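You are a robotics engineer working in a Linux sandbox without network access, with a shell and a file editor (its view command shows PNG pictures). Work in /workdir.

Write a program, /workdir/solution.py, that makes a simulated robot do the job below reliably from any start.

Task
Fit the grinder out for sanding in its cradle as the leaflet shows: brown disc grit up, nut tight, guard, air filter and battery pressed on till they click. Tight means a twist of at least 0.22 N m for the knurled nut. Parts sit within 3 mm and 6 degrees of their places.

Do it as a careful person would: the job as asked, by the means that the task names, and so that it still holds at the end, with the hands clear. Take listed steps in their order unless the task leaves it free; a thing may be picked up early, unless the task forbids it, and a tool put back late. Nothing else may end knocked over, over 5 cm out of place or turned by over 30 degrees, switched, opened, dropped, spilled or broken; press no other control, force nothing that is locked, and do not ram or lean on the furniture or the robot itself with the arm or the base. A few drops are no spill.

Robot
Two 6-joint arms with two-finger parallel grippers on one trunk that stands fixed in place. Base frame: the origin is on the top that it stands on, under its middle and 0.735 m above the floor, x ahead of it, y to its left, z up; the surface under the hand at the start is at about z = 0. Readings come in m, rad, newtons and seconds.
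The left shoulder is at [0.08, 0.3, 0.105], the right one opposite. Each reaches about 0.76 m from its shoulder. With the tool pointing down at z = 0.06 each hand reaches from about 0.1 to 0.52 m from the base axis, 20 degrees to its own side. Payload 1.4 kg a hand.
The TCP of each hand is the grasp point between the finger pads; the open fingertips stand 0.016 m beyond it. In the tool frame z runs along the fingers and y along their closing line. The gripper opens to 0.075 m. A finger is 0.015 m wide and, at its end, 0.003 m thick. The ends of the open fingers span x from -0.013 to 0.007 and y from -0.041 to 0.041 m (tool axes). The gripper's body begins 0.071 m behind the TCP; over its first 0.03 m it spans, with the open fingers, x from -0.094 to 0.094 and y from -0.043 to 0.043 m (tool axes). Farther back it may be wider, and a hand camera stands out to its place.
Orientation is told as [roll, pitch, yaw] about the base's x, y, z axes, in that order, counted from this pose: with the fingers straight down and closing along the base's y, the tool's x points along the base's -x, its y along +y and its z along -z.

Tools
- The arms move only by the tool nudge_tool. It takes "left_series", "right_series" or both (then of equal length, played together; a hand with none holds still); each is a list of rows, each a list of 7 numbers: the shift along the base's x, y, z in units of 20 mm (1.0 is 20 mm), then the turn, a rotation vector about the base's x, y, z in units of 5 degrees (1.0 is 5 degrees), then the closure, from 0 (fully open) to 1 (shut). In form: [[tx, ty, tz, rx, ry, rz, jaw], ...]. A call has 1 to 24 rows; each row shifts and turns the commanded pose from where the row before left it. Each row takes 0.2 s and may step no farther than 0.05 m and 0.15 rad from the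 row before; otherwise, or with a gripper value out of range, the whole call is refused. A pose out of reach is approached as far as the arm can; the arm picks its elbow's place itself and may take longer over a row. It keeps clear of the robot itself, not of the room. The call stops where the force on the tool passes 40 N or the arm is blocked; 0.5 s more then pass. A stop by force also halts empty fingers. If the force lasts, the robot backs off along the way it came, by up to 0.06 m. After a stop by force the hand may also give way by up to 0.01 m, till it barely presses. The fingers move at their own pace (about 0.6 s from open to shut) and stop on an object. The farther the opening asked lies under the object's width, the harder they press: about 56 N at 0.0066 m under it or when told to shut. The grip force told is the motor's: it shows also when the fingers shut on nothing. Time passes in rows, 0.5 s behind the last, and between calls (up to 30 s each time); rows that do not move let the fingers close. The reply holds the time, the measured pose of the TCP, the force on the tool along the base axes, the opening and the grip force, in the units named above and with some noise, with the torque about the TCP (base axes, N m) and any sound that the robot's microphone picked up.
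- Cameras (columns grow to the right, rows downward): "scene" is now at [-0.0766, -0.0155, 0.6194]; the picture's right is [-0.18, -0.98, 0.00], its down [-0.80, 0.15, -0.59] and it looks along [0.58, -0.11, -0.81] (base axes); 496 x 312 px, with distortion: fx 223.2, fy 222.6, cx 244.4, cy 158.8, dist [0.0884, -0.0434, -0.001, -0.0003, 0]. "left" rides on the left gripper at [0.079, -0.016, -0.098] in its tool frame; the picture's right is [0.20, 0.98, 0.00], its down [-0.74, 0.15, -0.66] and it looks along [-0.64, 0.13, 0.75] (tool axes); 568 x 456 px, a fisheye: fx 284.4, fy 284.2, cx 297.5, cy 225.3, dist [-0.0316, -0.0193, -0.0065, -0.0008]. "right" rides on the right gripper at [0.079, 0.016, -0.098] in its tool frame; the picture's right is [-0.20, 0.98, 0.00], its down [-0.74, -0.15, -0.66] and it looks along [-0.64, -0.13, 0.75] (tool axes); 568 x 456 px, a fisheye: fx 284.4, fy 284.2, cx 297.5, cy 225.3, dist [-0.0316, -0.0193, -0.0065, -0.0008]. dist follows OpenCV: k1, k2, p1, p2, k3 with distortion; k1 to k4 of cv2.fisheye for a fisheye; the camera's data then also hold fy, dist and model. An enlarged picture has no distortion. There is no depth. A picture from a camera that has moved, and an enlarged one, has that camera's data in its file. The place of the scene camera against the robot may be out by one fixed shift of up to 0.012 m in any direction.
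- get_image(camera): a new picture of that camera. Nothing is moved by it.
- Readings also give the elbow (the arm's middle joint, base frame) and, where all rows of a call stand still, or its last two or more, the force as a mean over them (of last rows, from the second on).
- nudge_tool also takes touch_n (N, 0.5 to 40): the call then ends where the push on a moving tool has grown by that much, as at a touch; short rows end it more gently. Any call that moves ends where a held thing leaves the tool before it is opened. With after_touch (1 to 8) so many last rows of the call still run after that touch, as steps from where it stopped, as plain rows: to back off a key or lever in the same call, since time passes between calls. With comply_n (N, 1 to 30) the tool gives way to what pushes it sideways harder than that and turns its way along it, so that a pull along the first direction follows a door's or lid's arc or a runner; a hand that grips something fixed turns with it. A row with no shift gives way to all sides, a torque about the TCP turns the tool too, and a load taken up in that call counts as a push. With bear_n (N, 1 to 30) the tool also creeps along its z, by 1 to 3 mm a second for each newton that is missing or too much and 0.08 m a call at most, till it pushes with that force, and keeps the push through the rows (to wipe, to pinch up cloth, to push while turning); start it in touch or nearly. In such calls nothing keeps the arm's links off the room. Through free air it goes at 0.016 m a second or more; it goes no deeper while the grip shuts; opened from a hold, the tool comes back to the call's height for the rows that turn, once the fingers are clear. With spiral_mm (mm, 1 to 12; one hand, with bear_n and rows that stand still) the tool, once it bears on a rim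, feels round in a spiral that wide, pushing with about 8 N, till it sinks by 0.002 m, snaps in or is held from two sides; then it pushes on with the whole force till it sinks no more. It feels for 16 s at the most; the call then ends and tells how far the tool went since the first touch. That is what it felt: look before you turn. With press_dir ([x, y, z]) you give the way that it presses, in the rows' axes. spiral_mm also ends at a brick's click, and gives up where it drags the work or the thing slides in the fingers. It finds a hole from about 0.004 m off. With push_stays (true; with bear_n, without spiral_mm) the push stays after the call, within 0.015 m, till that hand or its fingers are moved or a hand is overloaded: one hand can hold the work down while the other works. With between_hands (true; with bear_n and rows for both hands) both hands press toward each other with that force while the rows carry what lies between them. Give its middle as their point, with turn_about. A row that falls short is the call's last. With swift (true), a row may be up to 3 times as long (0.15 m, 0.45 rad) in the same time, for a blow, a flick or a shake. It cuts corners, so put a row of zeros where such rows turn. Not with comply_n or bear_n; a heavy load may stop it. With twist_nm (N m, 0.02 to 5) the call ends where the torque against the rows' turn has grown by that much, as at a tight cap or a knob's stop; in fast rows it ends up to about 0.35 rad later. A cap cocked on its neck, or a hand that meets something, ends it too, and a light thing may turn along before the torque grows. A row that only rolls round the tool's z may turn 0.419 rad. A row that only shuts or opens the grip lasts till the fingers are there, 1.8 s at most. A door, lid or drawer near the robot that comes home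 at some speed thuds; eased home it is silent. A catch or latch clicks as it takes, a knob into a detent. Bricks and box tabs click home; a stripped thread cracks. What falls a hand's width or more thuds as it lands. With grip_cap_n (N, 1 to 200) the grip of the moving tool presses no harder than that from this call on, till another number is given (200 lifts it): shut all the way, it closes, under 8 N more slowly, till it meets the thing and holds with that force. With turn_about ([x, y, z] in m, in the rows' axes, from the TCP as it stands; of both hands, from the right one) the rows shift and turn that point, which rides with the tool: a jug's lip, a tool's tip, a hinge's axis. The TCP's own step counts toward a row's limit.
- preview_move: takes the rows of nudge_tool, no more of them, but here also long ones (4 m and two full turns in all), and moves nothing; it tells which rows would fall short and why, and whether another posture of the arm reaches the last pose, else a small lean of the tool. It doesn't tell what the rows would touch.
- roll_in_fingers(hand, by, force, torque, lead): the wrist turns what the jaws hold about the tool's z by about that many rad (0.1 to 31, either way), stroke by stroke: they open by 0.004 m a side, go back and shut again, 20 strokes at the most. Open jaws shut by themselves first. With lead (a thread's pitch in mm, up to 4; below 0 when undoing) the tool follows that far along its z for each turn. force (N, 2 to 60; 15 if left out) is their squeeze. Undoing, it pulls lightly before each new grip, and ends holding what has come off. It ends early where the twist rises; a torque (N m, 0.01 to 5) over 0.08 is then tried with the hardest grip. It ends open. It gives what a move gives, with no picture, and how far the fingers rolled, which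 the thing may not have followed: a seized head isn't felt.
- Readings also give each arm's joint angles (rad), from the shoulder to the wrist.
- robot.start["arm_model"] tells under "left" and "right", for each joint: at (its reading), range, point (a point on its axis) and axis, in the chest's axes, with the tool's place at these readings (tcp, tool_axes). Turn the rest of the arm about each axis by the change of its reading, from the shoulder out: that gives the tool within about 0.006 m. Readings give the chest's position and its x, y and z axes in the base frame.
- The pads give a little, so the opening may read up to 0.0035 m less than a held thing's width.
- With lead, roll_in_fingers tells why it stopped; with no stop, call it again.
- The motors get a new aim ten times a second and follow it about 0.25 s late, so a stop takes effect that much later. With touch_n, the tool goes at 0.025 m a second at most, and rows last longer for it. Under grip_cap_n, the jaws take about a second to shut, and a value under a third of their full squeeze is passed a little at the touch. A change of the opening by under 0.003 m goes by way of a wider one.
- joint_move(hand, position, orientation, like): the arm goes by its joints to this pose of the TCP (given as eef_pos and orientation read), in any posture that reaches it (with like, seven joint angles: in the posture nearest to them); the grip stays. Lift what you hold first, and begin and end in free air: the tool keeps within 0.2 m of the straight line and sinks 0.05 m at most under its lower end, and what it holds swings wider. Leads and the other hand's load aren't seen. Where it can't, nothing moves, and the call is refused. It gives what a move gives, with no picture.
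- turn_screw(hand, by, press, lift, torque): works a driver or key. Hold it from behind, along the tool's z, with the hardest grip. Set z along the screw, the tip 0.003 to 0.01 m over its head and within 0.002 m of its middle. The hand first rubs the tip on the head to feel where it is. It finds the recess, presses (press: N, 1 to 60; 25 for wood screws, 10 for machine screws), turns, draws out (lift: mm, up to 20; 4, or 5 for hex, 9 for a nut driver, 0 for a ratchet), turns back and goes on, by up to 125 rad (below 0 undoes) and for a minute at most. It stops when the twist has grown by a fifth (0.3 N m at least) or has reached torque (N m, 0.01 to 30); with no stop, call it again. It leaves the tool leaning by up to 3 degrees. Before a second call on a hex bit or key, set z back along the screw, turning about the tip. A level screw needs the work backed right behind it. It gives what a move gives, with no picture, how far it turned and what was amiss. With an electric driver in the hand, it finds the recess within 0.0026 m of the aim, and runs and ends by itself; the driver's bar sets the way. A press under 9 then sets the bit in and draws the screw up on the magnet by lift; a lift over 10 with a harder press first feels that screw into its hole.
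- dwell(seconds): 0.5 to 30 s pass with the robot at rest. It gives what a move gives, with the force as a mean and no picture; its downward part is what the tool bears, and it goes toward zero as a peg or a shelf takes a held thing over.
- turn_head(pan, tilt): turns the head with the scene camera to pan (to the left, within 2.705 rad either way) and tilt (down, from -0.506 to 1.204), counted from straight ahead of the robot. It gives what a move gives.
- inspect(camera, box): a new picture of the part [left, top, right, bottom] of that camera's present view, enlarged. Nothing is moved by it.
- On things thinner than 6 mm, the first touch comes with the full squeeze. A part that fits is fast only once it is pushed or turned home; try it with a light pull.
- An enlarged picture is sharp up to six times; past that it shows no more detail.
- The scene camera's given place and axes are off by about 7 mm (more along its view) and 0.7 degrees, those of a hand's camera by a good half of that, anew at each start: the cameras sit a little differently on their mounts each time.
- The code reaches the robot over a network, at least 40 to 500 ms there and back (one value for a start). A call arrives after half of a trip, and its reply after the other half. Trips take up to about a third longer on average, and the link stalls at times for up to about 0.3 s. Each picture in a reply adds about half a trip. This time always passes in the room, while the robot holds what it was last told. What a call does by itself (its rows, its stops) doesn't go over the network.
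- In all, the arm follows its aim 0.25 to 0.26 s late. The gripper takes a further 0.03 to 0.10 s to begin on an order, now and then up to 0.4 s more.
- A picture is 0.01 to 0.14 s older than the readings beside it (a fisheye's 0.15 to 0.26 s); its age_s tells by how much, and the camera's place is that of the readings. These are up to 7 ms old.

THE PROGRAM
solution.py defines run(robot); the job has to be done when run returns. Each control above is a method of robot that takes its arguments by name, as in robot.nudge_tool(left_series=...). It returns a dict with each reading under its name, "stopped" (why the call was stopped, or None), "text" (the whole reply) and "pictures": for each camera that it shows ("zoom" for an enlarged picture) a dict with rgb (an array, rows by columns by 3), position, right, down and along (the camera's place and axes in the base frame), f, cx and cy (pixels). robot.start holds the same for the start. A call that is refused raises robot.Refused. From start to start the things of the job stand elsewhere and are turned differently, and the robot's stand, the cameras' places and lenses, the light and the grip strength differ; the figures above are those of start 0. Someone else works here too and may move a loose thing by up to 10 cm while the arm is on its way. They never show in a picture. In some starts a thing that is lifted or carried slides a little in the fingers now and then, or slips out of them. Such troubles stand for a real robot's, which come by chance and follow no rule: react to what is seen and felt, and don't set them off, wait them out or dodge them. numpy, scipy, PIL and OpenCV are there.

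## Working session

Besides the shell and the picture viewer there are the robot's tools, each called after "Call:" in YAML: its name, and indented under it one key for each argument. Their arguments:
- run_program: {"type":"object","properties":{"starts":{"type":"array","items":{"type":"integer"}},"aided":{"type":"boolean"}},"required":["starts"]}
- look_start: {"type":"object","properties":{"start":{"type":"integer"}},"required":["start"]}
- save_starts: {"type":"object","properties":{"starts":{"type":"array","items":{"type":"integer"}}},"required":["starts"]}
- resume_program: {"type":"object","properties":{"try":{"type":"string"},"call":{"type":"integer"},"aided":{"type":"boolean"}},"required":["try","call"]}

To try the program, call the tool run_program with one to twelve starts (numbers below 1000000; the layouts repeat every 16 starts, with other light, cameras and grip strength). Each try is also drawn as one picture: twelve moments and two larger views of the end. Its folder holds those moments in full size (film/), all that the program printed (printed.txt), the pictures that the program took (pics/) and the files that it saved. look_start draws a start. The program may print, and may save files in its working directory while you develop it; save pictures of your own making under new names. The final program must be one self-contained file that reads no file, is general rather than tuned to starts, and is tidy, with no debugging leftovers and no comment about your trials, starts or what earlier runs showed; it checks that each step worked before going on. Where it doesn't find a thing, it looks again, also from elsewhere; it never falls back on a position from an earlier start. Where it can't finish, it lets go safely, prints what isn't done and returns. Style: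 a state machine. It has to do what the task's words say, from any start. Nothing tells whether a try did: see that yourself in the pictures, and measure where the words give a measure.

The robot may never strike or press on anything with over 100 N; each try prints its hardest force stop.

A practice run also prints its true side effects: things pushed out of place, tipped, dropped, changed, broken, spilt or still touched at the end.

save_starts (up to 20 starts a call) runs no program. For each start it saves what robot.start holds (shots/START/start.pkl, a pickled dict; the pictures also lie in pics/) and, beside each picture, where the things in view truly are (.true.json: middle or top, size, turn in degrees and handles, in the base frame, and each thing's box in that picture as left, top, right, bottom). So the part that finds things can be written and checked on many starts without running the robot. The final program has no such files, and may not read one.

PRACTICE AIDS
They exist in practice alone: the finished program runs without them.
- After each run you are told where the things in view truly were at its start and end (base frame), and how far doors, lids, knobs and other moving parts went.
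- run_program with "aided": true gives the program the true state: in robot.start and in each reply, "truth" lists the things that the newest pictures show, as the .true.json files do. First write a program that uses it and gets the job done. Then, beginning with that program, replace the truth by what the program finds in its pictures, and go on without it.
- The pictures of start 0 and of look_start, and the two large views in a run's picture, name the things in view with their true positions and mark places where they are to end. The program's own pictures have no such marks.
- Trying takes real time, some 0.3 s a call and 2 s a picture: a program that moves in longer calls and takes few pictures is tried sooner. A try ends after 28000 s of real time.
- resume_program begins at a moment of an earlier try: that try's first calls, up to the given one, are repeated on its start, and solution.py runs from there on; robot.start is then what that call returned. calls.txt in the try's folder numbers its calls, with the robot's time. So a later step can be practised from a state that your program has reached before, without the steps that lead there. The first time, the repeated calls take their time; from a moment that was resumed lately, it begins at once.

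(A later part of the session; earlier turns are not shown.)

```bash
cd /workdir; cat src/30_vision.py src/40_world.py
```

```text
# ---------------------------------------------------------------------------------------------------------------------
# Pictures, and fitting shapes to them
# ---------------------------------------------------------------------------------------------------------------------

# Middle and spread of each colour against the table's, in log(red / green), log(blue / green) and log(brightness).
COLOURS = {
    "dark": ((-0.14, 0.4, -0.95), (0.16, 0.3, 0.4)),
    "purple": ((-0.01, 0.73, -0.45), (0.12, 0.15, 0.45)),
    "grey": ((0.0, 0.21, -0.1), (0.22, 0.12, 0.45)),
    "gold": ((0.17, -0.85, -0.5), (0.14, 0.33, 0.5)),
    "orange": ((0.43, -0.38, -0.17), (0.12, 0.22, 0.45)),
    "red": ((1.0, 0.34, -0.1), (0.28, 0.18, 0.45)),
    "brown": ((0.2, 0.08, -0.09), (0.07, 0.09, 0.35)),
    "blue": ((-0.45, 0.61, 0.1), (0.14, 0.17, 0.45)),
    "white": ((-0.17, 0.28, 0.5), (0.09, 0.11, 0.28)),
}


def camera_pose(data):
    axes = Rotation.from_matrix(np.array([data["right"], data["down"], data["along"]]).T)
    return pose(data["position"], axes.as_matrix())


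class Picture:
    """A camera's picture and its lens. Points are given in the camera's frame."""

    def __init__(self, camera, data):
        self.camera, self.rgb, self.model, self.dist = camera, data["rgb"], data.get("model"), data.get("dist")
        self.focal, self.centre = np.array([data["f"], data.get("fy", data["f"])]), np.array([data["cx"], data["cy"]])
        self.size = np.array(self.rgb.shape[1::-1])
        self.log = np.log(cv2.GaussianBlur(self.rgb.astype(np.float32), (0, 0), 0.8) + 25)
        self.covered = np.ones(self.rgb.shape[:2], bool)
        self._directed = None

    @classmethod
    def joined(cls, tiles):
        """One picture out of enlarged ones from the same camera pose."""
        focal = np.mean([tile.focal[0] for tile in tiles])
        low = np.min([-tile.centre / tile.focal for tile in tiles], 0) * focal
        high = np.max([(tile.size - tile.centre) / tile.focal for tile in tiles], 0) * focal
        size = tuple((high - low).astype(int))
        rgb, covered = np.zeros((*size[::-1], 3), np.uint8), np.zeros(size[::-1], bool)
        for tile in tiles:
            scale = focal / tile.focal
            warp = np.c_[np.diag(scale), -low - scale * tile.centre]
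            inside = cv2.warpAffine(np.full(tile.rgb.shape[:2], 255, np.uint8), warp, size) == 255
            rgb[inside] = cv2.warpAffine(tile.rgb, warp, size, flags=cv2.INTER_CUBIC)[inside]
            covered |= inside
        whole = cls(tiles[0].camera, {"rgb": rgb, "f": focal, "cx": -low[0], "cy": -low[1]})
        whole.covered = cv2.erode(covered.astype(np.uint8), np.ones((7, 7))) > 0
        return whole

    def project(self, X):
        side, k = X[..., :2], self.dist
        if self.model == "fisheye":
            angle = np.minimum(np.arctan2(norm(side, axis=-1), X[..., 2]), 1.3)[..., None]
            side = unit(side) * angle * np.polyval([*k[3::-1], 1], angle ** 2)
        else:
            side = side / np.maximum(X[..., 2:], MM)
        if self.model == "radial":
            r2 = np.minimum((side ** 2).sum(-1, keepdims=True), 2.2)
            skew = np.array([k[3], k[2]])
            side = side * (np.polyval([k[4], k[1], k[0], 1], r2) + 2 * (side @ skew)[..., None]) + skew * r2
        return side * self.focal + self.centre

    def value_at(self, layer, u):
        u = np.clip(u + 0.5, 0, self.size - 1).astype(int)
        return layer[..., u[..., 1], u[..., 0]]

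    def shows(self, X):
        u = self.project(X)
        return ((u > 3) & (u < self.size - 4)).all(-1) & (unit(X)[..., 2] > 0.47) & self.value_at(self.covered, u)

    def edges_of(self, shape, T, hidden, most=2000):
        """The visible edge samples of a shape at pose T: pixels, pixel normals, and the pixels' rates by its twist."""
        eye = inverse(T)[:3, 3]
        X, normal, facing, outline = shape.contour(eye)
        k = np.flatnonzero(facing & self.shows(carry(T, X)))
        k = k[::len(k) // (2 * most) + 1]
        k = k[~shape.hides(eye, X[k] + 0.0004 * normal[k] * outline[k, None])]
        k = k[~hidden(carry(T, X[k]))]
        u = self.project(carry(T, X[k]))
        rate = np.stack([(self.project(carry(T, X[k] + 1e-5 * axis)) - u) / 1e-5 for axis in np.eye(3)], 2)
        along = unit(np.einsum("nij,nj->ni", rate, shape.direction[k]))
        return u, along[:, ::-1] * (-1, 1), np.concatenate([rate, np.cross(X[k, None], rate)], 2)

    def edge_layers(self, blur):
        """For eight directions, how much more edge there is near each pixel than in its surroundings."""
        if self._directed is None:
            gx, gy = cv2.Sobel(self.log, cv2.CV_32F, 1, 0) / 4, cv2.Sobel(self.log, cv2.CV_32F, 0, 1) / 4
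            xx, xy, yy = (5 * (a * b).mean(2) - 4 * a.mean(2) * b.mean(2) for a, b in ((gx, gx), (gx, gy), (gy, gy)))
            strength, angle = (xx + yy) / (xx + yy + 0.01), 0.5 * np.arctan2(2 * xy, xx - yy)
            self._directed = {0: [strength * np.cos(angle - k * np.pi / 8) ** 12 for k in range(8)]}
        if blur not in self._directed:
            layers = (np.sqrt(cv2.GaussianBlur(a, (0, 0), blur) * blur / 2 + 0.01) for a in self._directed[0])
            self._directed[blur] = np.array([a - 0.8 * cv2.blur(a, (int(6 * blur + 9),) * 2) for a in layers])
        return self._directed[blur]

    def edge_match(self, U, normals, blur):
        """How well each of the sets of edge pixels U lies on edges of the right direction."""
        direction = np.round(np.arctan2(normals[:, 1], normals[:, 0]) / np.pi * 8).astype(int) % 8
        U = np.clip(U + 0.5, 0, self.size - 1).astype(int)
        return self.edge_layers(blur)[direction, U[..., 1], U[..., 0]].mean(-1)

    def edges_across(self, u, normals, reach):
        """The offsets and weights of the four strongest edges along each normal."""
        steps, along = np.arange(-reach - 2, reach + 3)[:, None], normals[:, None, ::-1] * (-1, 1)
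        grids = [(u[:, None] + steps * normals[:, None] + k * along).astype(np.float32) for k in range(-2, 3)]
        profile = np.mean([cv2.remap(self.log, grid, None, cv2.INTER_LINEAR, borderMode=cv2.BORDER_REPLICATE)
                           for grid in grids], 0)
        slope = profile[:, 2:] - profile[:, :-2]
        strength = np.sqrt((slope ** 2).mean(2) + 4 * slope.var(2))
        before, here, after = strength[:, :-2], strength[:, 1:-1], strength[:, 2:]
        peaks = np.where((here >= before) & (here > after), here, 0)
        best = np.arange(len(u))[:, None], np.argsort(-peaks, 1)[:, :4]
        fine = 0.5 * (before - after)[best] / np.minimum((before - 2 * here + after)[best], -1e-9)
        peaks = peaks[best]
        weights = peaks ** 2 / (peaks ** 2 + 0.06 ** 2) * np.sqrt(peaks / (peaks[:, :1] + 1e-9))
        return best[1] - reach + np.clip(fine, -1, 1), weights

    def tints(self):
        log = np.log(cv2.GaussianBlur(self.rgb.astype(np.float32), (0, 0), 1.0) + 8)
        return np.dstack([log[..., 0] - log[..., 1], log[..., 2] - log[..., 1], log.mean(2)])

    def colour_layers(self, table):
        """For each colour, how well each pixel has it; the points given lie on the bare table."""
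        tints = self.tints()
        tints -= np.median(self.value_at(np.moveaxis(tints, 2, 0), self.project(table)), 1)
        return {name: np.exp(-0.125 * (((tints - np.float32(middle)) / np.float32(spread)) ** 2).sum(2) ** 2)
                for name, (middle, spread) in COLOURS.items()}


def pixel_spread(rates, covariance):
    return np.sqrt(np.einsum("nai,ij,naj->n", rates, covariance, rates).mean() / 2)


def rough_fit(picture, u, normals, rates, covariance):
    """Cross-entropy search for the twist that lays the edges best on the picture."""
    random = np.random.default_rng(0)
    some = random.permutation(len(u))[:300]
    u, normals, rates = u[some], normals[some], rates[some]
    prior, mean = np.linalg.inv(covariance), np.zeros(6)
    for count in (2000, 600, 600, 600, 600):
        blur = min((1.5, 2.5, 4.0, 7.0), key=lambda b: abs(b - pixel_spread(rates, covariance) / 4))
        twists = np.vstack([mean, random.multivariate_normal(mean, covariance, count, method="eigh")])
        scores = picture.edge_match(u + np.einsum("nai,ki->kna", rates, twists), normals, blur)
        best = twists[np.argsort(0.002 * (twists @ prior * twists).sum(1) - scores)[:30]]
        mean, covariance = best[:8].mean(0), np.cov(best.T) + 0.15 * covariance
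    return best[0]


@dataclass
class Fit:
    """What a picture tells about a twist, in information form; quality is the share of the edges that were found."""
    quality: float = 0.0
    count: int = 0
    information: np.ndarray = None
    pull: np.ndarray = None


def fit_edges(picture, shape, T, covariance, hidden):
    """Fits the shape, expected at pose T in the camera's frame with this covariance of its twist."""
    twist, prior, fit = np.zeros(6), np.linalg.inv(covariance), Fit()
    u, normals, rates = picture.edges_of(shape, T, hidden)
    if len(u) < 15:
        return fit
    if pixel_spread(rates, covariance) > 2.0:
        twist = rough_fit(picture, u, normals, rates, covariance)
    for widening in (4.0, 2.0, 1.0):
        u, normals, rates = picture.edges_of(shape, T @ from_twist(twist), hidden)
        if len(u) < 15:
            return Fit()
        per_mm = norm(rates[:, :, :3], axis=(1, 2)) * MM / np.sqrt(2)
        blur, error = np.maximum(0.7, 0.17 * per_mm), np.hypot(0.35, 0.22 * per_mm)
        offsets, weights = picture.edges_across(u, normals, int(2 * widening * np.median(blur)) + 2)
        J = np.einsum("na,nai->ni", normals, rates)
        offsets = offsets + (J @ twist)[:, None]
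        for narrowing in (1.4, 1.2, 1.0, 1.0):
            likely = weights * np.exp(-0.5 * ((offsets - (J @ twist)[:, None]).T / (blur * widening * narrowing)).T ** 2)
            found = likely.sum(1) / (likely.sum(1) + 0.15)
            target = (likely * offsets).sum(1) / (likely.sum(1) + 1e-12)
            # Neighbouring samples share their errors, so a whole fit counts only as a few independent ones.
            weight = found / error ** 2 * min(0.3, (40 if widening > 1 else 16) / (found.sum() + 1e-9))
            fit = Fit(found.mean(), len(u), J.T @ (J * weight[:, None]), J.T @ (weight * target))
            twist = np.linalg.solve(prior + fit.information, fit.pull)
    return fit


# ---------------------------------------------------------------------------------------------------------------------
# What is known about the room: a Kalman filter over the things' poses and the errors of the arms and cameras
# ---------------------------------------------------------------------------------------------------------------------

JOINT_OFFSET = np.array([12, 12, 12, 25, 30, 40]) * 1e-3
JOINT_SLACK = np.array([3.0, 2.0, 2.0, 3.5, 3.5, 3.5]) * 1e-3
FAIR_FIT, GOOD_FIT, SURE_FIT = 0.42, 0.55, 0.74


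def spread(shifts, turns):
    """The covariance of a twist, from its deviations in mm and in degrees."""
    return np.diag(np.r_[np.broadcast_to(shifts, 3) * MM, np.broadcast_to(turns, 3) * DEG] ** 2)


class World:
    """Each unknown is a pose against its parent, or a set of six joint errors. The hands are frames too."""

    def __init__(self):
        self.value, self.parent, self.slot, self.shapes = {}, {}, {}, {}
        self.covariance = np.zeros((0, 0))
        self.joints, self.gap = {}, {}
        for side in SIDES:
            self.put(side + " offset", np.zeros(6), np.diag(JOINT_OFFSET ** 2))
            self.put(side + " slack", np.zeros(6), np.diag(JOINT_SLACK ** 2))

    def copy(self):
        twin = copy.copy(self)
        twin.__dict__ = {name: value.copy() for name, value in vars(self).items()}
        return twin

    def put(self, name, value, covariance, parent=None):
        if name not in self.slot:
            self.slot[name] = slice(len(self.covariance), len(self.covariance) + 6)
            self.covariance = np.pad(self.covariance, (0, 6))
        k = self.slot[name]
        self.value[name], self.parent[name] = value, parent
        self.covariance[k, :] = self.covariance[:, k] = 0
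        self.covariance[k, k] = covariance

    def add(self, name, shape, T, covariance, parent=None):
        self.put(name, T, covariance, parent)
        self.shapes[name] = shape

    def put_seen(self, camera, name, shape, T):
        """Adds a thing that lies at rest where the camera shows it; its place shares the camera's error."""
        self.add(name, shape, inverse(self.eye(camera)) @ T, spread((8, 8, 20), 5), camera + " camera")
        self.attach(name, None)
        self.rest(name, T)

    def rest(self, name, T):
        """Takes in that the thing has the height and the lean of pose T."""
        now, H = self.relative(name, None)
        H = np.kron(np.eye(2), now[:3, :3]) @ H
        flat = np.diag(np.r_[0, 0, 1 / (0.2 * MM), 1 / (0.15 * DEG), 1 / (0.15 * DEG), 0] ** 2)
        lean = np.cross(now[:3, :3] @ T[2, :3], EZ)
        self.update(H, flat, flat @ np.r_[T[:3, 3] - now[:3, 3], lean])

    def forget(self, name):
        self.shapes.pop(name, None)

    def loosen(self, name, covariance):
        self.covariance[self.slot[name], self.slot[name]] += covariance

    def read_arm(self, side, joints, gap):
        """Takes new readings; the slack in the joints is drawn anew the farther they have gone."""
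        moved = np.abs(joints - self.joints.get(side, joints))
        keep, k = np.exp(-moved.sum() / 1.5 - np.minimum(moved, 0.01) * 20), self.slot[side + " slack"]
        self.value[side + " slack"] = self.value[side + " slack"] * keep
        self.covariance[k, :] *= keep[:, None]
        self.covariance[:, k] *= keep
        self.covariance[k, k] += np.diag((1 - keep ** 2) * JOINT_SLACK ** 2)
        self.joints[side], self.gap[side] = joints, gap

    def joint_error(self, side):
        return self.value[side + " offset"] + self.value[side + " slack"]

    def true_joints(self, side):
        return self.joints[side] + self.joint_error(side)

    def frame(self, name):
        """A frame's pose, and the rates of its twist about the base frame's origin by all unknowns."""
        J = np.zeros((6, len(self.covariance)))
        if name is None:
            return np.eye(4), J
        if name in SIDES:
            q = self.true_joints(name)
            J[:, self.slot[name + " offset"]] = J[:, self.slot[name + " slack"]] = joint_twists(name, q)
            return tool_pose(name, q), J
        T, J = self.frame(self.parent[name])
        T = T @ self.value[name]
        J[:, self.slot[name]] = adjoint(T)
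        return T, J

    def pose(self, name):
        return self.frame(name)[0]

    def relative(self, name, base):
        """The pose of one frame in another, and the rates of its own twist."""
        (T, J), (B, K) = self.frame(name), self.frame(base)
        return inverse(B) @ T, adjoint(inverse(T)) @ (J - K)

    def attach(self, name, parent):
        """From now on the thing moves with this parent."""
        T, H = self.relative(name, parent)
        change = np.eye(len(self.covariance))
        change[self.slot[name]] = H
        self.value[name], self.parent[name], self.covariance = T, parent, change @ self.covariance @ change.T

    def update(self, H, information, pull):
        gain = self.covariance @ H.T @ np.linalg.inv(np.eye(6) + information @ H @ self.covariance @ H.T)
        step = gain @ pull
        self.covariance -= gain @ information @ H @ self.covariance
        self.covariance = (self.covariance + self.covariance.T) / 2
        for name, k in self.slot.items():
            value = self.value[name]
            self.value[name] = value + step[k] if value.ndim == 1 else value @ from_twist(step[k])

    def shape(self, name):
        return hand_shape(round(self.gap[name] / MM * 5) / 5) if name in SIDES else self.shapes[name]

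    def arm_balls(self, side):
        frames = link_frames(side, self.true_joints(side))
        return np.vstack([np.c_[carry(frames[link], balls[:, :3]), balls[:, 3]] for link, balls in LINK_BALLS.items()])

    def hider(self, view, but=(), own=None):
        """A test for points in the frame of a camera at pose view: which are hidden by the things or the robot."""
        frames = [(self.shape(name), inverse(self.pose(name)) @ view)
                  for name in (*SIDES, *self.shapes) if name not in but]
        balls = [self.arm_balls(side) for side in SIDES if side != own]
        for side in SIDES.keys() - {own}:
            camera = hand_balls(side, 0)[-8:]
            balls.append(np.c_[carry(self.pose(side), camera[:, :3]), camera[:, 3]])
        balls = np.vstack(balls)
        centres, radii = carry(inverse(view), balls[:, :3]), balls[:, 3]

        def hidden(X):
            along = unit(X) @ centres.T
            crossed = ((centres ** 2).sum(1) - along ** 2 < radii ** 2) & (along > 0) & (along < norm(X, axis=1)[:, None])
            result = crossed.any(1)
            for shape, T in frames:
                result[~result] = shape.hides(T[:3, 3], carry(T, X[~result]))
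            return result

        return hidden

    def eye(self, camera):
        return self.pose(camera + " camera")

    def fit(self, picture, name):
        T, H = self.relative(name, picture.camera + " camera")
        hidden = self.hider(self.eye(picture.camera), (name,), picture.camera)
        return fit_edges(picture, self.shape(name), T, H @ self.covariance @ H.T + spread(0.05, 0.02), hidden), H

    def observe(self, picture, name, needed=FAIR_FIT):
        """Fits one thing, or a hand's fingers, to the picture and learns from that if the fit is good enough."""
        fit, H = self.fit(picture, name)
        if fit.quality >= needed:
            self.update(H, fit.information, fit.pull)
        return fit

    def track(self, picture, name, upsets, needed=FAIR_FIT):
        """Like observe, for a thing that may have been shifted; upsets are covariances, from the least on."""
        fits = []
        for upset in upsets:
            twin = self.copy()
            twin.loosen(name, upset)
            fits.append(twin.fit(picture, name))
            if fits[0][0].quality > SURE_FIT:
                break
        best = max(fit.quality for fit, _ in fits)
        (fit, H), upset = next(pair for pair in zip(fits, upsets) if pair[0][0].quality >= best - 0.04)
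        if fit.quality >= needed:
            self.loosen(name, upset)
            self.update(H, fit.information, fit.pull)
        return fit
```

```bash
cd /workdir; cat src/50_planner.py src/60_arms.py
```

```text
# ---------------------------------------------------------------------------------------------------------------------
# Clearance and routes. Joint angles here are the true ones.
# ---------------------------------------------------------------------------------------------------------------------

PARK = np.array([-0.5, -0.1, 1.1, 1.2, np.pi / 2, 0.0])
JOINT_REACH = np.array([0.5, 0.5, 0.45, 0.25, 0.2, 0.12])
ROUTE_CLEARANCE, AMPLE_CLEARANCE = 0.025, 0.018
CRUISING_HEIGHT = 0.14
FINGER_WEIGHT = 2.5
LEAST_ROOM, AMPLE_ROOM = 0.07, 0.2


def bounds_shape():
    """The far end and the sides of the bench, which the arms keep out of."""
    s = Shape()
    s.block((615, -900, 0), (900, 900, 200))
    s.block((730, -900, 0), (900, 900, 900))
    for side in (-1, 1):
        s.block((-300, side * 790, 0), (900, side * 900, 900))
    return s.finish()


FIXTURES = [(pillar_shape(62, 700), np.eye(4)), (bounds_shape(), np.eye(4)),
            *((arm_foot_shape(), shift(*base_of(side)[:2])) for side in SIDES)]


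def other(side):
    return "left" if side == "right" else "right"


def dense(points, step=0.008):
    """The joint path through these points, cut so fine that no part of the arm goes much more than a step."""
    path = [points[0]]
        count = max(1, int(np.ceil(norm((b - a) * JOINT_REACH) / step)))
        path += list(np.linspace(a, b, count + 1)[1:])


def near_as_can(side, T):
    """The joint angles for a tool pose, kept off their limits."""
    return np.clip(joint_angles(side, T), JOINT_LOW + LEAST_ROOM + 0.02, JOINT_HIGH - LEAST_ROOM - 0.02)


def ball_gaps(centres, radii, balls):
    return (norm(centres[:, :, None] - balls[..., None, :, :3], axis=-1) - radii[:, None] - balls[..., None, :, 3]).min((1, 2))


class Planner:
    def __init__(self, world):
        self.world = world

    def obstacles(self, but=()):
        """The things that do not ride in a hand."""
        world = self.world
        return FIXTURES + [(shape, world.pose(name)) for name, shape in world.shapes.items()
                           if name not in but and world.parent[name] not in SIDES]

    def load(self, side):
        """The points of what this hand holds, in the tool frame."""
        held = [carry(self.world.value[name], shape.skin) for name, shape in self.world.shapes.items()
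                if self.world.parent[name] == side]
        return np.vstack(held) if held else None

    @staticmethod
    def distance(X, radii, obstacles, close=False):
        """The least distance of each set of balls. In close work, that of the fingers counts several times."""
        fine = close & (radii == 0)
        distance = X[..., 2] + 0.01 * fine
        for shape, T in obstacles:
            near = norm(X - carry(T, shape.middle[None]), axis=-1) < shape.reach + radii + ROUTE_CLEARANCE
            matters = np.broadcast_to(radii + ROUTE_CLEARANCE, near.shape)[near]
            distance[near] = np.minimum(distance[near], shape.distance(carry(inverse(T), X[near]), matters))
        return ((distance - radii) * np.where(fine, FINGER_WEIGHT, 1)).min(-1)

    @staticmethod
    def edge_distance(tools, gap, obstacles, wanted):
        """The hand's distance from the things' edges, which may be thin enough to pass between its points."""
        distance, tools = np.ones(len(tools)), tools[wanted]
        edges = np.vstack([carry(T, shape.P) for shape, T in obstacles])
        edges = edges[norm(edges[:, None] - tools[::20, :3, 3], axis=2).min(1, initial=1) < 0.14]
        X = (edges - tools[:, None, :3, 3]) @ tools[:, :3, :3]
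        distance[wanted] = hand_shape(round(gap / MM)).distance(X, AMPLE_CLEARANCE / FINGER_WEIGHT).min(1, initial=1)
        return distance

    def clearance(self, side, Q, gap, obstacles, load=None, close=False):
        """For each set of joint angles, the arm's least distance from everything; -1 where it is out of reach."""
        result = np.full(len(Q), -1.0)
        reached = np.flatnonzero(joint_room(Q) > LEAST_ROOM)
        hand = hand_balls(side, round(gap / MM))
        far_hand = np.r_[carry(self.world.pose(other(side)), np.array([[0, 0, -0.07]]))[0], 0.12]
        far_arm = np.vstack([self.world.arm_balls(other(side)), far_hand])
        for part in np.split(reached, range(300, len(reached), 300)) if len(reached) else ():
            frames = link_frames(side, Q[part])
            groups = {link: carry(frames[link], balls[:, :3]) for link, balls in {**LINK_BALLS, 6: hand}.items()}
            X = np.concatenate([groups[link] for link in (2, 3, 4, 6)], 1)
            radii = np.concatenate([LINK_BALLS[2], LINK_BALLS[3], LINK_BALLS[4], hand])[:, 3]
            least = np.minimum(self.distance(X, radii, obstacles, close), ball_gaps(X[:, ::2], radii[::2], far_arm))
            own = np.concatenate([np.insert(groups[link], 3, LINK_BALLS[link][:, 3], 2) for link in (1, 2)], 1)
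            least = np.minimum(least, ball_gaps(groups[6][:, ::-7], hand[::-7, 3], own) + 0.012)
            if close:
                least = np.minimum(least, FINGER_WEIGHT * self.edge_distance(frames[6], gap, obstacles, least > 0))
            if load is not None:
                least = np.minimum(least, self.distance(carry(frames[6], load), np.zeros(len(load)), obstacles, close))
            result[part] = np.minimum(least, ROUTE_CLEARANCE)
        return result

    def ease(self, side, tools, gaps, obstacles):
        """For each row of tool poses, from 0 (cannot be passed through) to 1 (with room to spare everywhere)."""
        Q = joint_angles(side, tools)
        gaps = np.broadcast_to(gaps, Q.shape[:2])
        ease = np.clip((joint_room(Q).min(1) - LEAST_ROOM) / AMPLE_ROOM, 0, 1)
        for k, gap in product(range(Q.shape[1]), np.unique(gaps)):
            rows = (ease > 0) & (gaps[:, k] == gap)
            clearance = self.clearance(side, Q[rows, k], gap, obstacles, close=True)
            ease[rows] = np.clip(clearance / AMPLE_CLEARANCE, 0, ease[rows])
        return ease

    def route(self, side, goal, gap):
        """The points of a clear joint path to the goal, or None."""
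        start, obstacles, load = self.world.true_joints(side), self.obstacles(), self.load(side)
        start = np.clip(start, JOINT_LOW + LEAST_ROOM + 0.01, JOINT_HIGH - LEAST_ROOM - 0.01)
        ends = np.array([start, goal])
        at_ends = self.clearance(side, ends, gap, obstacles, load)

        def is_clear(points):
            path = dense(points, 0.012)
            tips = tool_pose(side, path)[:, :3, 3]
            funnels = tips[[0, -1], 2] + 1.5 * norm(tips[:, None, :2] - tips[[0, -1], :2], axis=2) - 0.015
            if (tips[:, 2] < np.minimum(funnels.min(1), CRUISING_HEIGHT)).any():
                return False
            from_ends = norm((path[:, None] - ends) * JOINT_REACH, axis=2)
            needed = np.minimum((at_ends + 0.15 * from_ends).min(1), ROUTE_CLEARANCE - 0.002) - 0.0015
            return all((self.clearance(side, path[k::4], gap, obstacles, load) >= needed[k::4]).all() for k in (2, 0, 1, 3))

        def raised(q, by):
            return near_as_can(side, shift(z=by) @ tool_pose(side, q))

        def length(points):
            return norm(np.diff(points, axis=0) * JOINT_REACH, axis=1).sum()

        lifts = (0.0, 0.03, 0.06, 0.1, 0.15, 0.2)
        ways = [[start, raised(start, a), raised(goal, b), goal] for a, b in product(lifts, lifts)]
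        ways += [[start, raised(start, a), np.r_[start[0], PARK[1:]], np.r_[goal[0], PARK[1:]], raised(goal, b), goal]
                 for a, b in product(lifts[:4], lifts[:4])]
        random = np.random.default_rng(0)
        ways += [[start, raised(start, 0.03), (start + goal + PARK) / 3 + random.normal(0, 0.4, 6), raised(goal, 0.03), goal]
                 for _ in range(60)]
        ways = sorted((np.array(way) for way in ways if np.isfinite(way).all()), key=length)
        return next((way for way in ways if is_clear(way)), None)


# ---------------------------------------------------------------------------------------------------------------------
# Moving the arms
# ---------------------------------------------------------------------------------------------------------------------

FRICTION = np.array([10, 17, 17, 19, 15, 15]) * 1e-3
LEAST_MOTION = np.array([8, 10, 12, 16, 16, 20]) * 1e-3
BRISK, STEADY, SLOW = 0.035, 0.012, 0.004


class Setback(Exception):
    """A step did not go as planned."""


class Arms:
    """Each joint trails its aim by its friction, against its way of going, and by a sag that is measured on the go."""

    def __init__(self, robot, world):
        self.robot, self.world = robot, world
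        self.read(robot.start)
        self.aim = {side: tool_reading(robot.start, side) for side in SIDES}
        self.opening = dict(world.gap)
        self.going = {side: np.zeros(6) for side in SIDES}
        self.sag = {side: np.zeros(6) for side in SIDES}
        self.clicks = 0

    def read(self, reply):
        self.reply = reply
        for side in SIDES:
            self.world.read_arm(side, joint_angles(side, tool_reading(reply, side)), reply[side + "_finger_gap"])

    def row(self, side, aim, opening):
        turned = Rotation.from_matrix(aim[:3, :3] @ self.aim[side][:3, :3].T).as_rotvec()
        moved, self.aim[side] = aim[:3, 3] - self.aim[side][:3, 3], aim
        self.opening[side] = opening
        return [*map(float, moved / 0.02), *map(float, turned / (5 * DEG)), float(np.clip(1 - opening / FULL_GAP, 0, 1))]

    def play(self, side, aims, openings=None, **options):
        """Sends the aims as rows; tells why the call was stopped, if it was."""
        openings = np.broadcast_to(self.opening[side] if openings is None else openings, len(aims))
        for first in range(0, len(aims), 24):
            rows = [self.row(side, *pair) for pair in list(zip(aims, openings))[first:first + 24]]
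            self.read(self.robot.nudge_tool(**{side + "_series": rows}, **options))
            self.clicks += "click" in self.reply["text"]
            if self.reply["stopped"]:
                self.aim[side] = tool_pose(side, self.world.joints[side] + self.sag[side])
                self.going[side] = np.zeros(6)
                return self.reply["stopped"]
        return None

    def aims_for(self, side, points, pace):
        """Aims that lead the arm along a true joint path, easing in and out."""
        path = dense(np.asarray(points), 0.002) - self.world.joint_error(side)
        tools = tool_pose(side, path)
        turned = Rotation.from_matrix(tools[1:, :3, :3] @ np.swapaxes(tools[:-1, :3, :3], 1, 2)).magnitude()
        rows = np.maximum(norm(np.diff(path, axis=0) * JOINT_REACH, axis=1) / pace, turned / min(0.1, 7 * pace))
        rows = np.r_[0, np.cumsum(np.maximum(rows, norm(np.diff(tools[:, :3, 3], axis=0), axis=1) / pace))]
        count = int(np.ceil(rows[-1])) + 2
        speeds = np.minimum(1, np.minimum((np.arange(count) + 1) / 2, (count - np.arange(count)) / 3))
        marks = np.cumsum(speeds) / speeds.sum() * rows[-1]
        aims, turning_point = [], path[0]
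        for q in np.array([np.interp(marks, rows, joint) for joint in path.T]).T:
            moves = np.abs(q - turning_point) > 0.0015
            self.going[side] = np.where(moves, np.sign(q - turning_point), self.going[side])
            turning_point = np.where(moves, q, turning_point)
            aim = tool_pose(side, np.clip(q + self.sag[side] + FRICTION * self.going[side], JOINT_LOW, JOINT_HIGH))
            last = aims[-1] if aims else self.aim[side]
            step = to_twist(inverse(last) @ aim)
            parts = int(max(norm(step[:3]) / 0.047, norm(step[3:]) / 0.143)) + 1
            aims += [between(last, aim, (k + 1) / parts) for k in range(parts)]
        return aims

    def follow(self, side, points, pace=BRISK, opening=None, free=True, **options):
        """Follows a true joint path from where the arm is. After a free move the sag is measured anew."""
        if not np.isfinite(points).all():
            raise Setback("a pose is out of reach")
        before = self.world.joints[side]
        aims = self.aims_for(side, [self.world.true_joints(side), *points], pace)
        stopped = self.play(side, aims, opening, **options)
        if free and not stopped:
            sag = joint_angles(side, self.aim[side]) - self.world.joints[side] - FRICTION * self.going[side]
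            went = np.abs(np.diff([before, *(np.array(points) - self.world.joint_error(side))], axis=0)).max(0)
            self.sag[side] = np.where((went > 0.6 * LEAST_MOTION) & np.isfinite(sag), sag, self.sag[side])
        return stopped

    def straight(self, side, start, goal):
        """The true joint path along the straight way between two tool poses."""
        step = to_twist(inverse(start) @ goal)
        count = int(max(norm(step[:3]) / 0.01, norm(step[3:]) / 0.05)) + 1
        return joint_angles(side, np.array([between(start, goal, (k + 1) / count) for k in range(count)]))

    def glide(self, side, goal, pace=STEADY, **options):
        return self.follow(side, self.straight(side, self.world.pose(side), goal), pace, **options)

    def run_up(self, side, goal, way):
        """The joint angles from which every joint has a definite way to go as the tool comes along this vector."""
        end = joint_angles(side, goal)
        motion = end - joint_angles(side, shift(*-way) @ goal)
        direction = np.where(np.abs(motion) > 0.002, np.sign(motion), np.where(self.going[side] < 0, -1, 1))
        return end - direction * np.maximum(np.abs(motion), LEAST_MOTION)

    def settle(self, side, goal, way=-0.008 * EZ):
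        """Comes to a pose exactly. Friction bars small corrections, so it backs off and comes in again."""
        start, end = self.run_up(side, goal, way), joint_angles(side, goal)
        before = self.world.true_joints(side)
        aims = self.aims_for(side, [before, start], STEADY) + self.aims_for(side, [start, end], SLOW)
        stopped = self.play(side, aims)
        if not stopped:
            self.sag[side] = joint_angles(side, self.aim[side]) - self.world.joints[side] - FRICTION * self.going[side]
        return stopped

    def jaws(self, side, opening, **options):
        return self.play(side, [self.aim[side]], opening, **options)
```

```bash
cd /workdir; cat src/70_eyes.py
```

```text
# ---------------------------------------------------------------------------------------------------------------------
# Looking
# ---------------------------------------------------------------------------------------------------------------------

CELL = 0.006
TABLE = np.stack(np.meshgrid(np.arange(0.0, 0.66, CELL), np.arange(-0.72, 0.66, CELL), [0.0], indexing="ij"), -1)[:, :, 0]
BENCH = (TABLE[..., 0] > 0.11) | (np.abs(np.abs(TABLE[..., 1]) - 0.3) > 0.11)
WORK_AREA = BENCH & (np.abs(TABLE[..., 0] - 0.32) < 0.26) & (np.abs(TABLE[..., 1] + 0.05) < 0.6)
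STAND_TOP = 0.06
LEAFLET_WIDTH = 0.44
FAIR_FIND, SURE_FIND = 0.83, 0.95
TILE = np.array([180, 113])


@dataclass
class Kind:
    shape: Shape
    level: float = 0.0
    symmetry: int = 1

    @property
    def yaws(self):
        return np.arange(0, 360 / self.symmetry, 10) * DEG if self.symmetry else np.zeros(1)


# In the order in which they are sought: what is found masks the places that it hides. Symmetry 0 means round.
KINDS = {
    "grinder": Kind(grinder_shape()),
    "pad": Kind(pad_shape(), STAND_TOP, 0),
    "blue disc": Kind(disc_shape("blue"), STAND_TOP, 0),
    "disc": Kind(disc_shape("brown"), STAND_TOP, 0),
    "battery": Kind(battery_shape()),
    "guard": Kind(guard_shape()),
    "filter": Kind(filter_shape(), symmetry=2),
    "nut": Kind(nut_shape(), symmetry=0),
    "flange": Kind(flange_shape(), symmetry=0),
}


class Eyes:
    def __init__(self, robot, world):
        self.robot, self.world = robot, world
        self.lens = {}
        self.unseen = WORK_AREA.copy()

    def mount_hand_camera(self, side, reply):
        """Takes the camera's given place on the hand and corrects it by a picture of the fingers."""
        data = reply["pictures"][side]
        self.lens[side] = Picture(side, data)
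        mount = inverse(tool_reading(reply, side)) @ camera_pose(data)
        self.world.put(side + " camera", mount, spread((2.5, 2.5, 6), 0.3), side)
        self.world.observe(self.lens[side], side)

    def mount_scene_camera(self):
        self.robot.turn_head(pan=0.0, tilt=0.95)
        data = self.robot.get_image(camera="scene")["pictures"]["scene"]
        self.lens["scene"] = Picture("scene", data)
        self.world.put("scene camera", camera_pose(data), spread((6, 6, 12), 0.6))

    def whole(self, camera):
        return Picture(camera, self.robot.get_image(camera=camera)["pictures"][camera])

    def enlarged(self, camera, box):
        return Picture(camera, self.robot.inspect(camera=camera, box=[int(v) for v in box])["pictures"]["zoom"])

    def close_up(self, camera, points):
        """An enlarged picture of these points of the room, or None if the camera does not have them in view."""
        lens, X = self.lens[camera], carry(inverse(self.world.eye(camera)), points)
        u = lens.project(X[lens.shows(X)])
        if len(u) < 0.3 * len(X):
            return None
        middle, half = (u.min(0) + u.max(0)) / 2, np.ptp(u, axis=0) / 2
        if camera == "scene":
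            half = max(*((half + 5) / lens.size), 1 / 12) * lens.size
            return self.enlarged(camera, np.r_[np.maximum(middle - half, 0), np.minimum(middle + half, lens.size)])
        half = max(half.max() + 14, 48)
        corners = np.clip(middle + half * np.array(lattice((-1, 1), (-1, 1))), 0, lens.size)
        if norm(corners - lens.centre, axis=1).max() > 0.97 * lens.focal[0]:
            return self.whole(camera)
        return self.enlarged(camera, np.r_[corners[0], corners[-1]])

    def points_of(self, name):
        return carry(self.world.pose(name), self.world.shapes[name].skin)

    def share_in_view(self, camera, points, but=()):
        view = self.world.eye(camera)
        X = carry(inverse(view), points)
        return np.mean(self.lens[camera].shows(X) & ~self.world.hider(view, but, camera)(X))

    def in_view(self, picture, points):
        view = self.world.eye(picture.camera)
        X = carry(inverse(view), points.reshape(-1, 3))
        shown = picture.shows(X)
        shown[shown] = ~self.world.hider(view, own=picture.camera)(X[shown])
        if picture.camera in SIDES:
            shown &= X[:, 1] < 0.25 * X[:, 2]
        return X.reshape(points.shape), shown.reshape(points.shape[:-1])

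    def scene_survey(self):
        """A sharp picture of those parts of the table that are unseen so far and now in the scene camera's view."""
        lens = self.lens["scene"]
        X, shown = self.in_view(lens, TABLE[self.unseen])
        if shown.sum() < 60:
            return None
        u = lens.project(X[shown])
        low, high = np.maximum(u.min(0) - (15, 35), 0), np.minimum(u.max(0) + 15, lens.size)
        counts = np.maximum(1, np.ceil((high - low - 8) / (TILE - 8))).astype(int)
        corners = [np.minimum(corner, lens.size - TILE)
                   for corner in product(*(np.linspace(a, b, n) for a, b, n in zip(low, high - TILE, counts)))]
        wanted = [corner for corner in corners if ((u > corner) & (u < corner + TILE + 15)).all(1).sum() > 10]
        return Picture.joined([self.enlarged("scene", np.r_[corner, corner + TILE]) for corner in wanted or corners])

    def viewpoints(self, planner):
        """Arm postures from which a hand's camera shows the unseen cells, the most telling first."""
        cells, views = TABLE[self.unseen] + 0.005 * EZ, []
        if not len(cells):
            return views
        cells = cells[::len(cells) // 200 + 1]
        for side, target in product(SIDES, cells[::len(cells) // 6 + 1]):
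            tools = np.array([shift(*target) @ pointing(heading * DEG, tilt * DEG) @ shift(0.02, 0, -back)
                              for heading in range(0, 360, 30) for tilt, back in ((10, 0.15), (25, 0.18), (40, 0.21))])
            Q = joint_angles(side, tools)
            for q in Q[planner.clearance(side, Q, FULL_GAP, planner.obstacles()) > 0.02]:
                twin = self.world.copy()
                twin.joints[side] = q - twin.joint_error(side)
                X, shown = Eyes(None, twin).in_view(self.lens[side], cells)
                views.append(((shown & self.sharp(self.lens[side], X)).mean(), side, q))
        return sorted((view for view in views if view[0] > 0), key=lambda view: -view[0])

    @staticmethod
    def sharp(picture, X):
        return norm(X, axis=-1) < 0.0016 * picture.focal[0]

    def search(self, picture, names):
        """Looks for these things all over the picture and adds those that it finds to the world."""
        X, shown = self.in_view(picture, TABLE[::3, ::3])
        if not shown.any():
            return
        colours = picture.colour_layers(X[shown])
        if "leaflet" not in self.world.shapes and picture.camera == "scene":
            self.find_leaflet(picture, colours["white"])
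        for name in names:
            self.find(picture, colours, name)
        X, shown = self.in_view(picture, TABLE + 0.006 * EZ)
        self.unseen &= cv2.erode((shown & self.sharp(picture, X)).astype(np.uint8), np.ones((3, 3))) == 0
        self.drop_taken_cells()

    def drop_taken_cells(self):
        """No part can have its middle right next to another thing's foot."""
        for name, shape in self.world.shapes.items():
            cells = carry(inverse(self.world.pose(name)), TABLE[self.unseen] + 0.005 * EZ)
            self.unseen[self.unseen] = shape.distance(cells, 0.02) > 0.012

    def find_leaflet(self, picture, white):
        """Its foot is the near edge of the large white patches at the back of the table."""
        X, shown = self.in_view(picture, TABLE)
        mask = (picture.value_at(white, picture.project(X)) > 0.5) & shown & (TABLE[..., 0] > 0.4)
        _, labels, sizes, _ = cv2.connectedComponentsWithStats(mask.astype(np.uint8))
        mask &= sizes[labels, cv2.CC_STAT_AREA] > 80
        columns = np.flatnonzero(mask.any(0))
        if len(columns) < 30:
            return
        edge = TABLE[mask.argmax(0)[columns], columns]
        yaw = min(np.arange(-20, 21) * DEG, key=lambda a: np.median(
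            np.abs((depth := edge @ turn(2, a)[:3, 0]) - np.percentile(depth, 30))))
        depth, across = (edge @ turn(2, yaw)[:3, :2]).T
        front = np.percentile(depth, 30)
        across = across[np.abs(depth - front) < 0.03]
        foot = turn(2, yaw) @ shift(front - CELL, (across.min() + across.max()) / 2)
        width = LEAFLET_WIDTH + abs(LEAFLET_WIDTH - np.ptp(across))
        self.world.add("leaflet", leaflet_shape(width / MM + 15), foot, spread(0.1, 0.1))

    def spots(self, picture, colours, kind):
        """The places at which the thing's colour patches, at its best yaw, stand out most."""
        shares = np.ones((len(kind.yaws), *TABLE.shape[:2]), np.float32)
        for colour, points in kind.shape.patches:
            share, heights = np.zeros_like(shares), (points[:, 2] / 0.015).round()
            for points_there in (points[heights == height] for height in set(heights)):
                X, shown = self.in_view(picture, TABLE + (kind.level + points_there[:, 2].mean()) * EZ)
                layer = picture.value_at(colours[colour], picture.project(X)) * (shown & BENCH)
                layer = np.pad(cv2.GaussianBlur(layer, (0, 0), 0.7), 40)
                for k, yaw in enumerate(kind.yaws):
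                    for i, j in 40 + (carry(turn(2, yaw), points_there)[:, :2] / CELL).round().astype(int):
                        share[k] += layer[i:i + len(TABLE), j:j + TABLE.shape[1]] / len(points)
            shares *= (share + 0.05) ** (1 / len(kind.shape.patches))
        share = shares.max(0)
        share -= cv2.GaussianBlur(share, (0, 0), 1.2 * min(kind.shape.reach, 0.06) / CELL)
        peaks = np.argwhere((share == cv2.dilate(share, np.ones((7, 7)))) & (share > 0.1))
        return [TABLE[i, j] for i, j in sorted(peaks, key=lambda peak: -share[tuple(peak)])[:4 if kind.symmetry else 15]]

    @staticmethod
    def colour_shares(picture, colours, shape, T, hidden, steps):
        """For each colour patch of a shape at pose T in the camera's frame and each shift, the share that shows."""
        shares = []
        for colour, patch in shape.patches:
            patch = patch[~hidden(carry(T, patch))]
            X = carry(T, patch + steps[:, None])
            shares.append(picture.value_at(colours[colour], picture.project(X)).sum(1) / max(1, len(patch)))
        return np.array(shares)

    def lays(self, picture, colours, kind, spot):
        """The few poses near a spot that best explain colours and edges."""
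        view = self.world.eye(picture.camera)
        hidden = self.world.hider(view, own=picture.camera)
        steps = np.array(lattice(*[np.linspace(-0.014, 0.014, 15)] * 2, [0.0]))
        scores, poses = np.zeros(len(kind.yaws)), [None] * len(kind.yaws)
        for k, yaw in enumerate(kind.yaws):
            T = shift(*spot[:2], kind.level) @ turn(2, yaw)
            u, normals, rates = picture.edges_of(kind.shape, inverse(view) @ T, hidden, most=120)
            if len(u) < 25:
                continue
            blur = 2.5 if 0.002 * norm(rates[:, :, :2], axis=1).mean() < 5 else 4.0
            edges = picture.edge_match(u + np.einsum("nai,ki->kna", rates[:, :, :3], steps), normals, blur)
            shares = self.colour_shares(picture, colours, kind.shape, inverse(view) @ T, hidden, steps)
            score = np.where(shares[0] > 0.3, edges + 0.3 * shares[0] + 0.15 * shares[1:].sum(0), 0)
            scores[k], poses[k] = score.max(), T @ shift(*steps[score.argmax()])
        peaks = (scores >= np.max([np.roll(scores, k) for k in (-2, -1, 1, 2)], 0)) & (scores > 0.75 * scores.max())
        return [poses[k] for k in np.argsort(-scores) if peaks[k]][:3]

    def rate(self, picture, colours, name, T):
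        """How well the thing fits the picture from this pose on; zero if it does not."""
        world, shape = self.world.copy(), KINDS[name].shape
        world.put_seen(picture.camera, name, shape, T)
        fit = world.observe(picture, name)
        T = world.relative(name, picture.camera + " camera")[0]
        whole = picture.edges_of(shape, T, lambda X: np.zeros(len(X), bool))[0]
        hidden = world.hider(world.eye(picture.camera), (name,), picture.camera)
        shares = self.colour_shares(picture, colours, shape, T, hidden, np.zeros((1, 3)))[:, 0]
        if fit.quality < GOOD_FIT or fit.count < 0.45 * len(whole) or shares[0] < 0.3:
            return 0.0
        return fit.quality + 0.3 * shares.mean()

    def find(self, picture, colours, name):
        world, kind, best = self.world, KINDS[name], (0.0, None)
        world.forget(name)
        for spot in self.spots(picture, colours, kind):
            if best[0] < SURE_FIND:
                rated = [(self.rate(picture, colours, name, T), T) for T in self.lays(picture, colours, kind, spot)]
                best = max([best, *rated], key=lambda pair: pair[0])
        if best[0] < FAIR_FIND:
            return
        world.put_seen(picture.camera, name, kind.shape, best[1])
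        world.observe(picture, name)
        if name == "grinder":
            world.loosen(name, spread((0, 0, 0.2), (0.7, 0.2, 0)))
            world.add("cradle", cradle_shape(), np.eye(4), spread((6, 1.5, 0.3), (0.5, 0.3, 0.6)), name)
            world.observe(picture, "cradle")
            world.attach("cradle", None)
        elif kind.level:
            world.add(name + " stand", stand_shape(), shift(z=-kind.level), spread((1, 1, 0.1), 0.1), name)
            world.attach(name + " stand", None)
```

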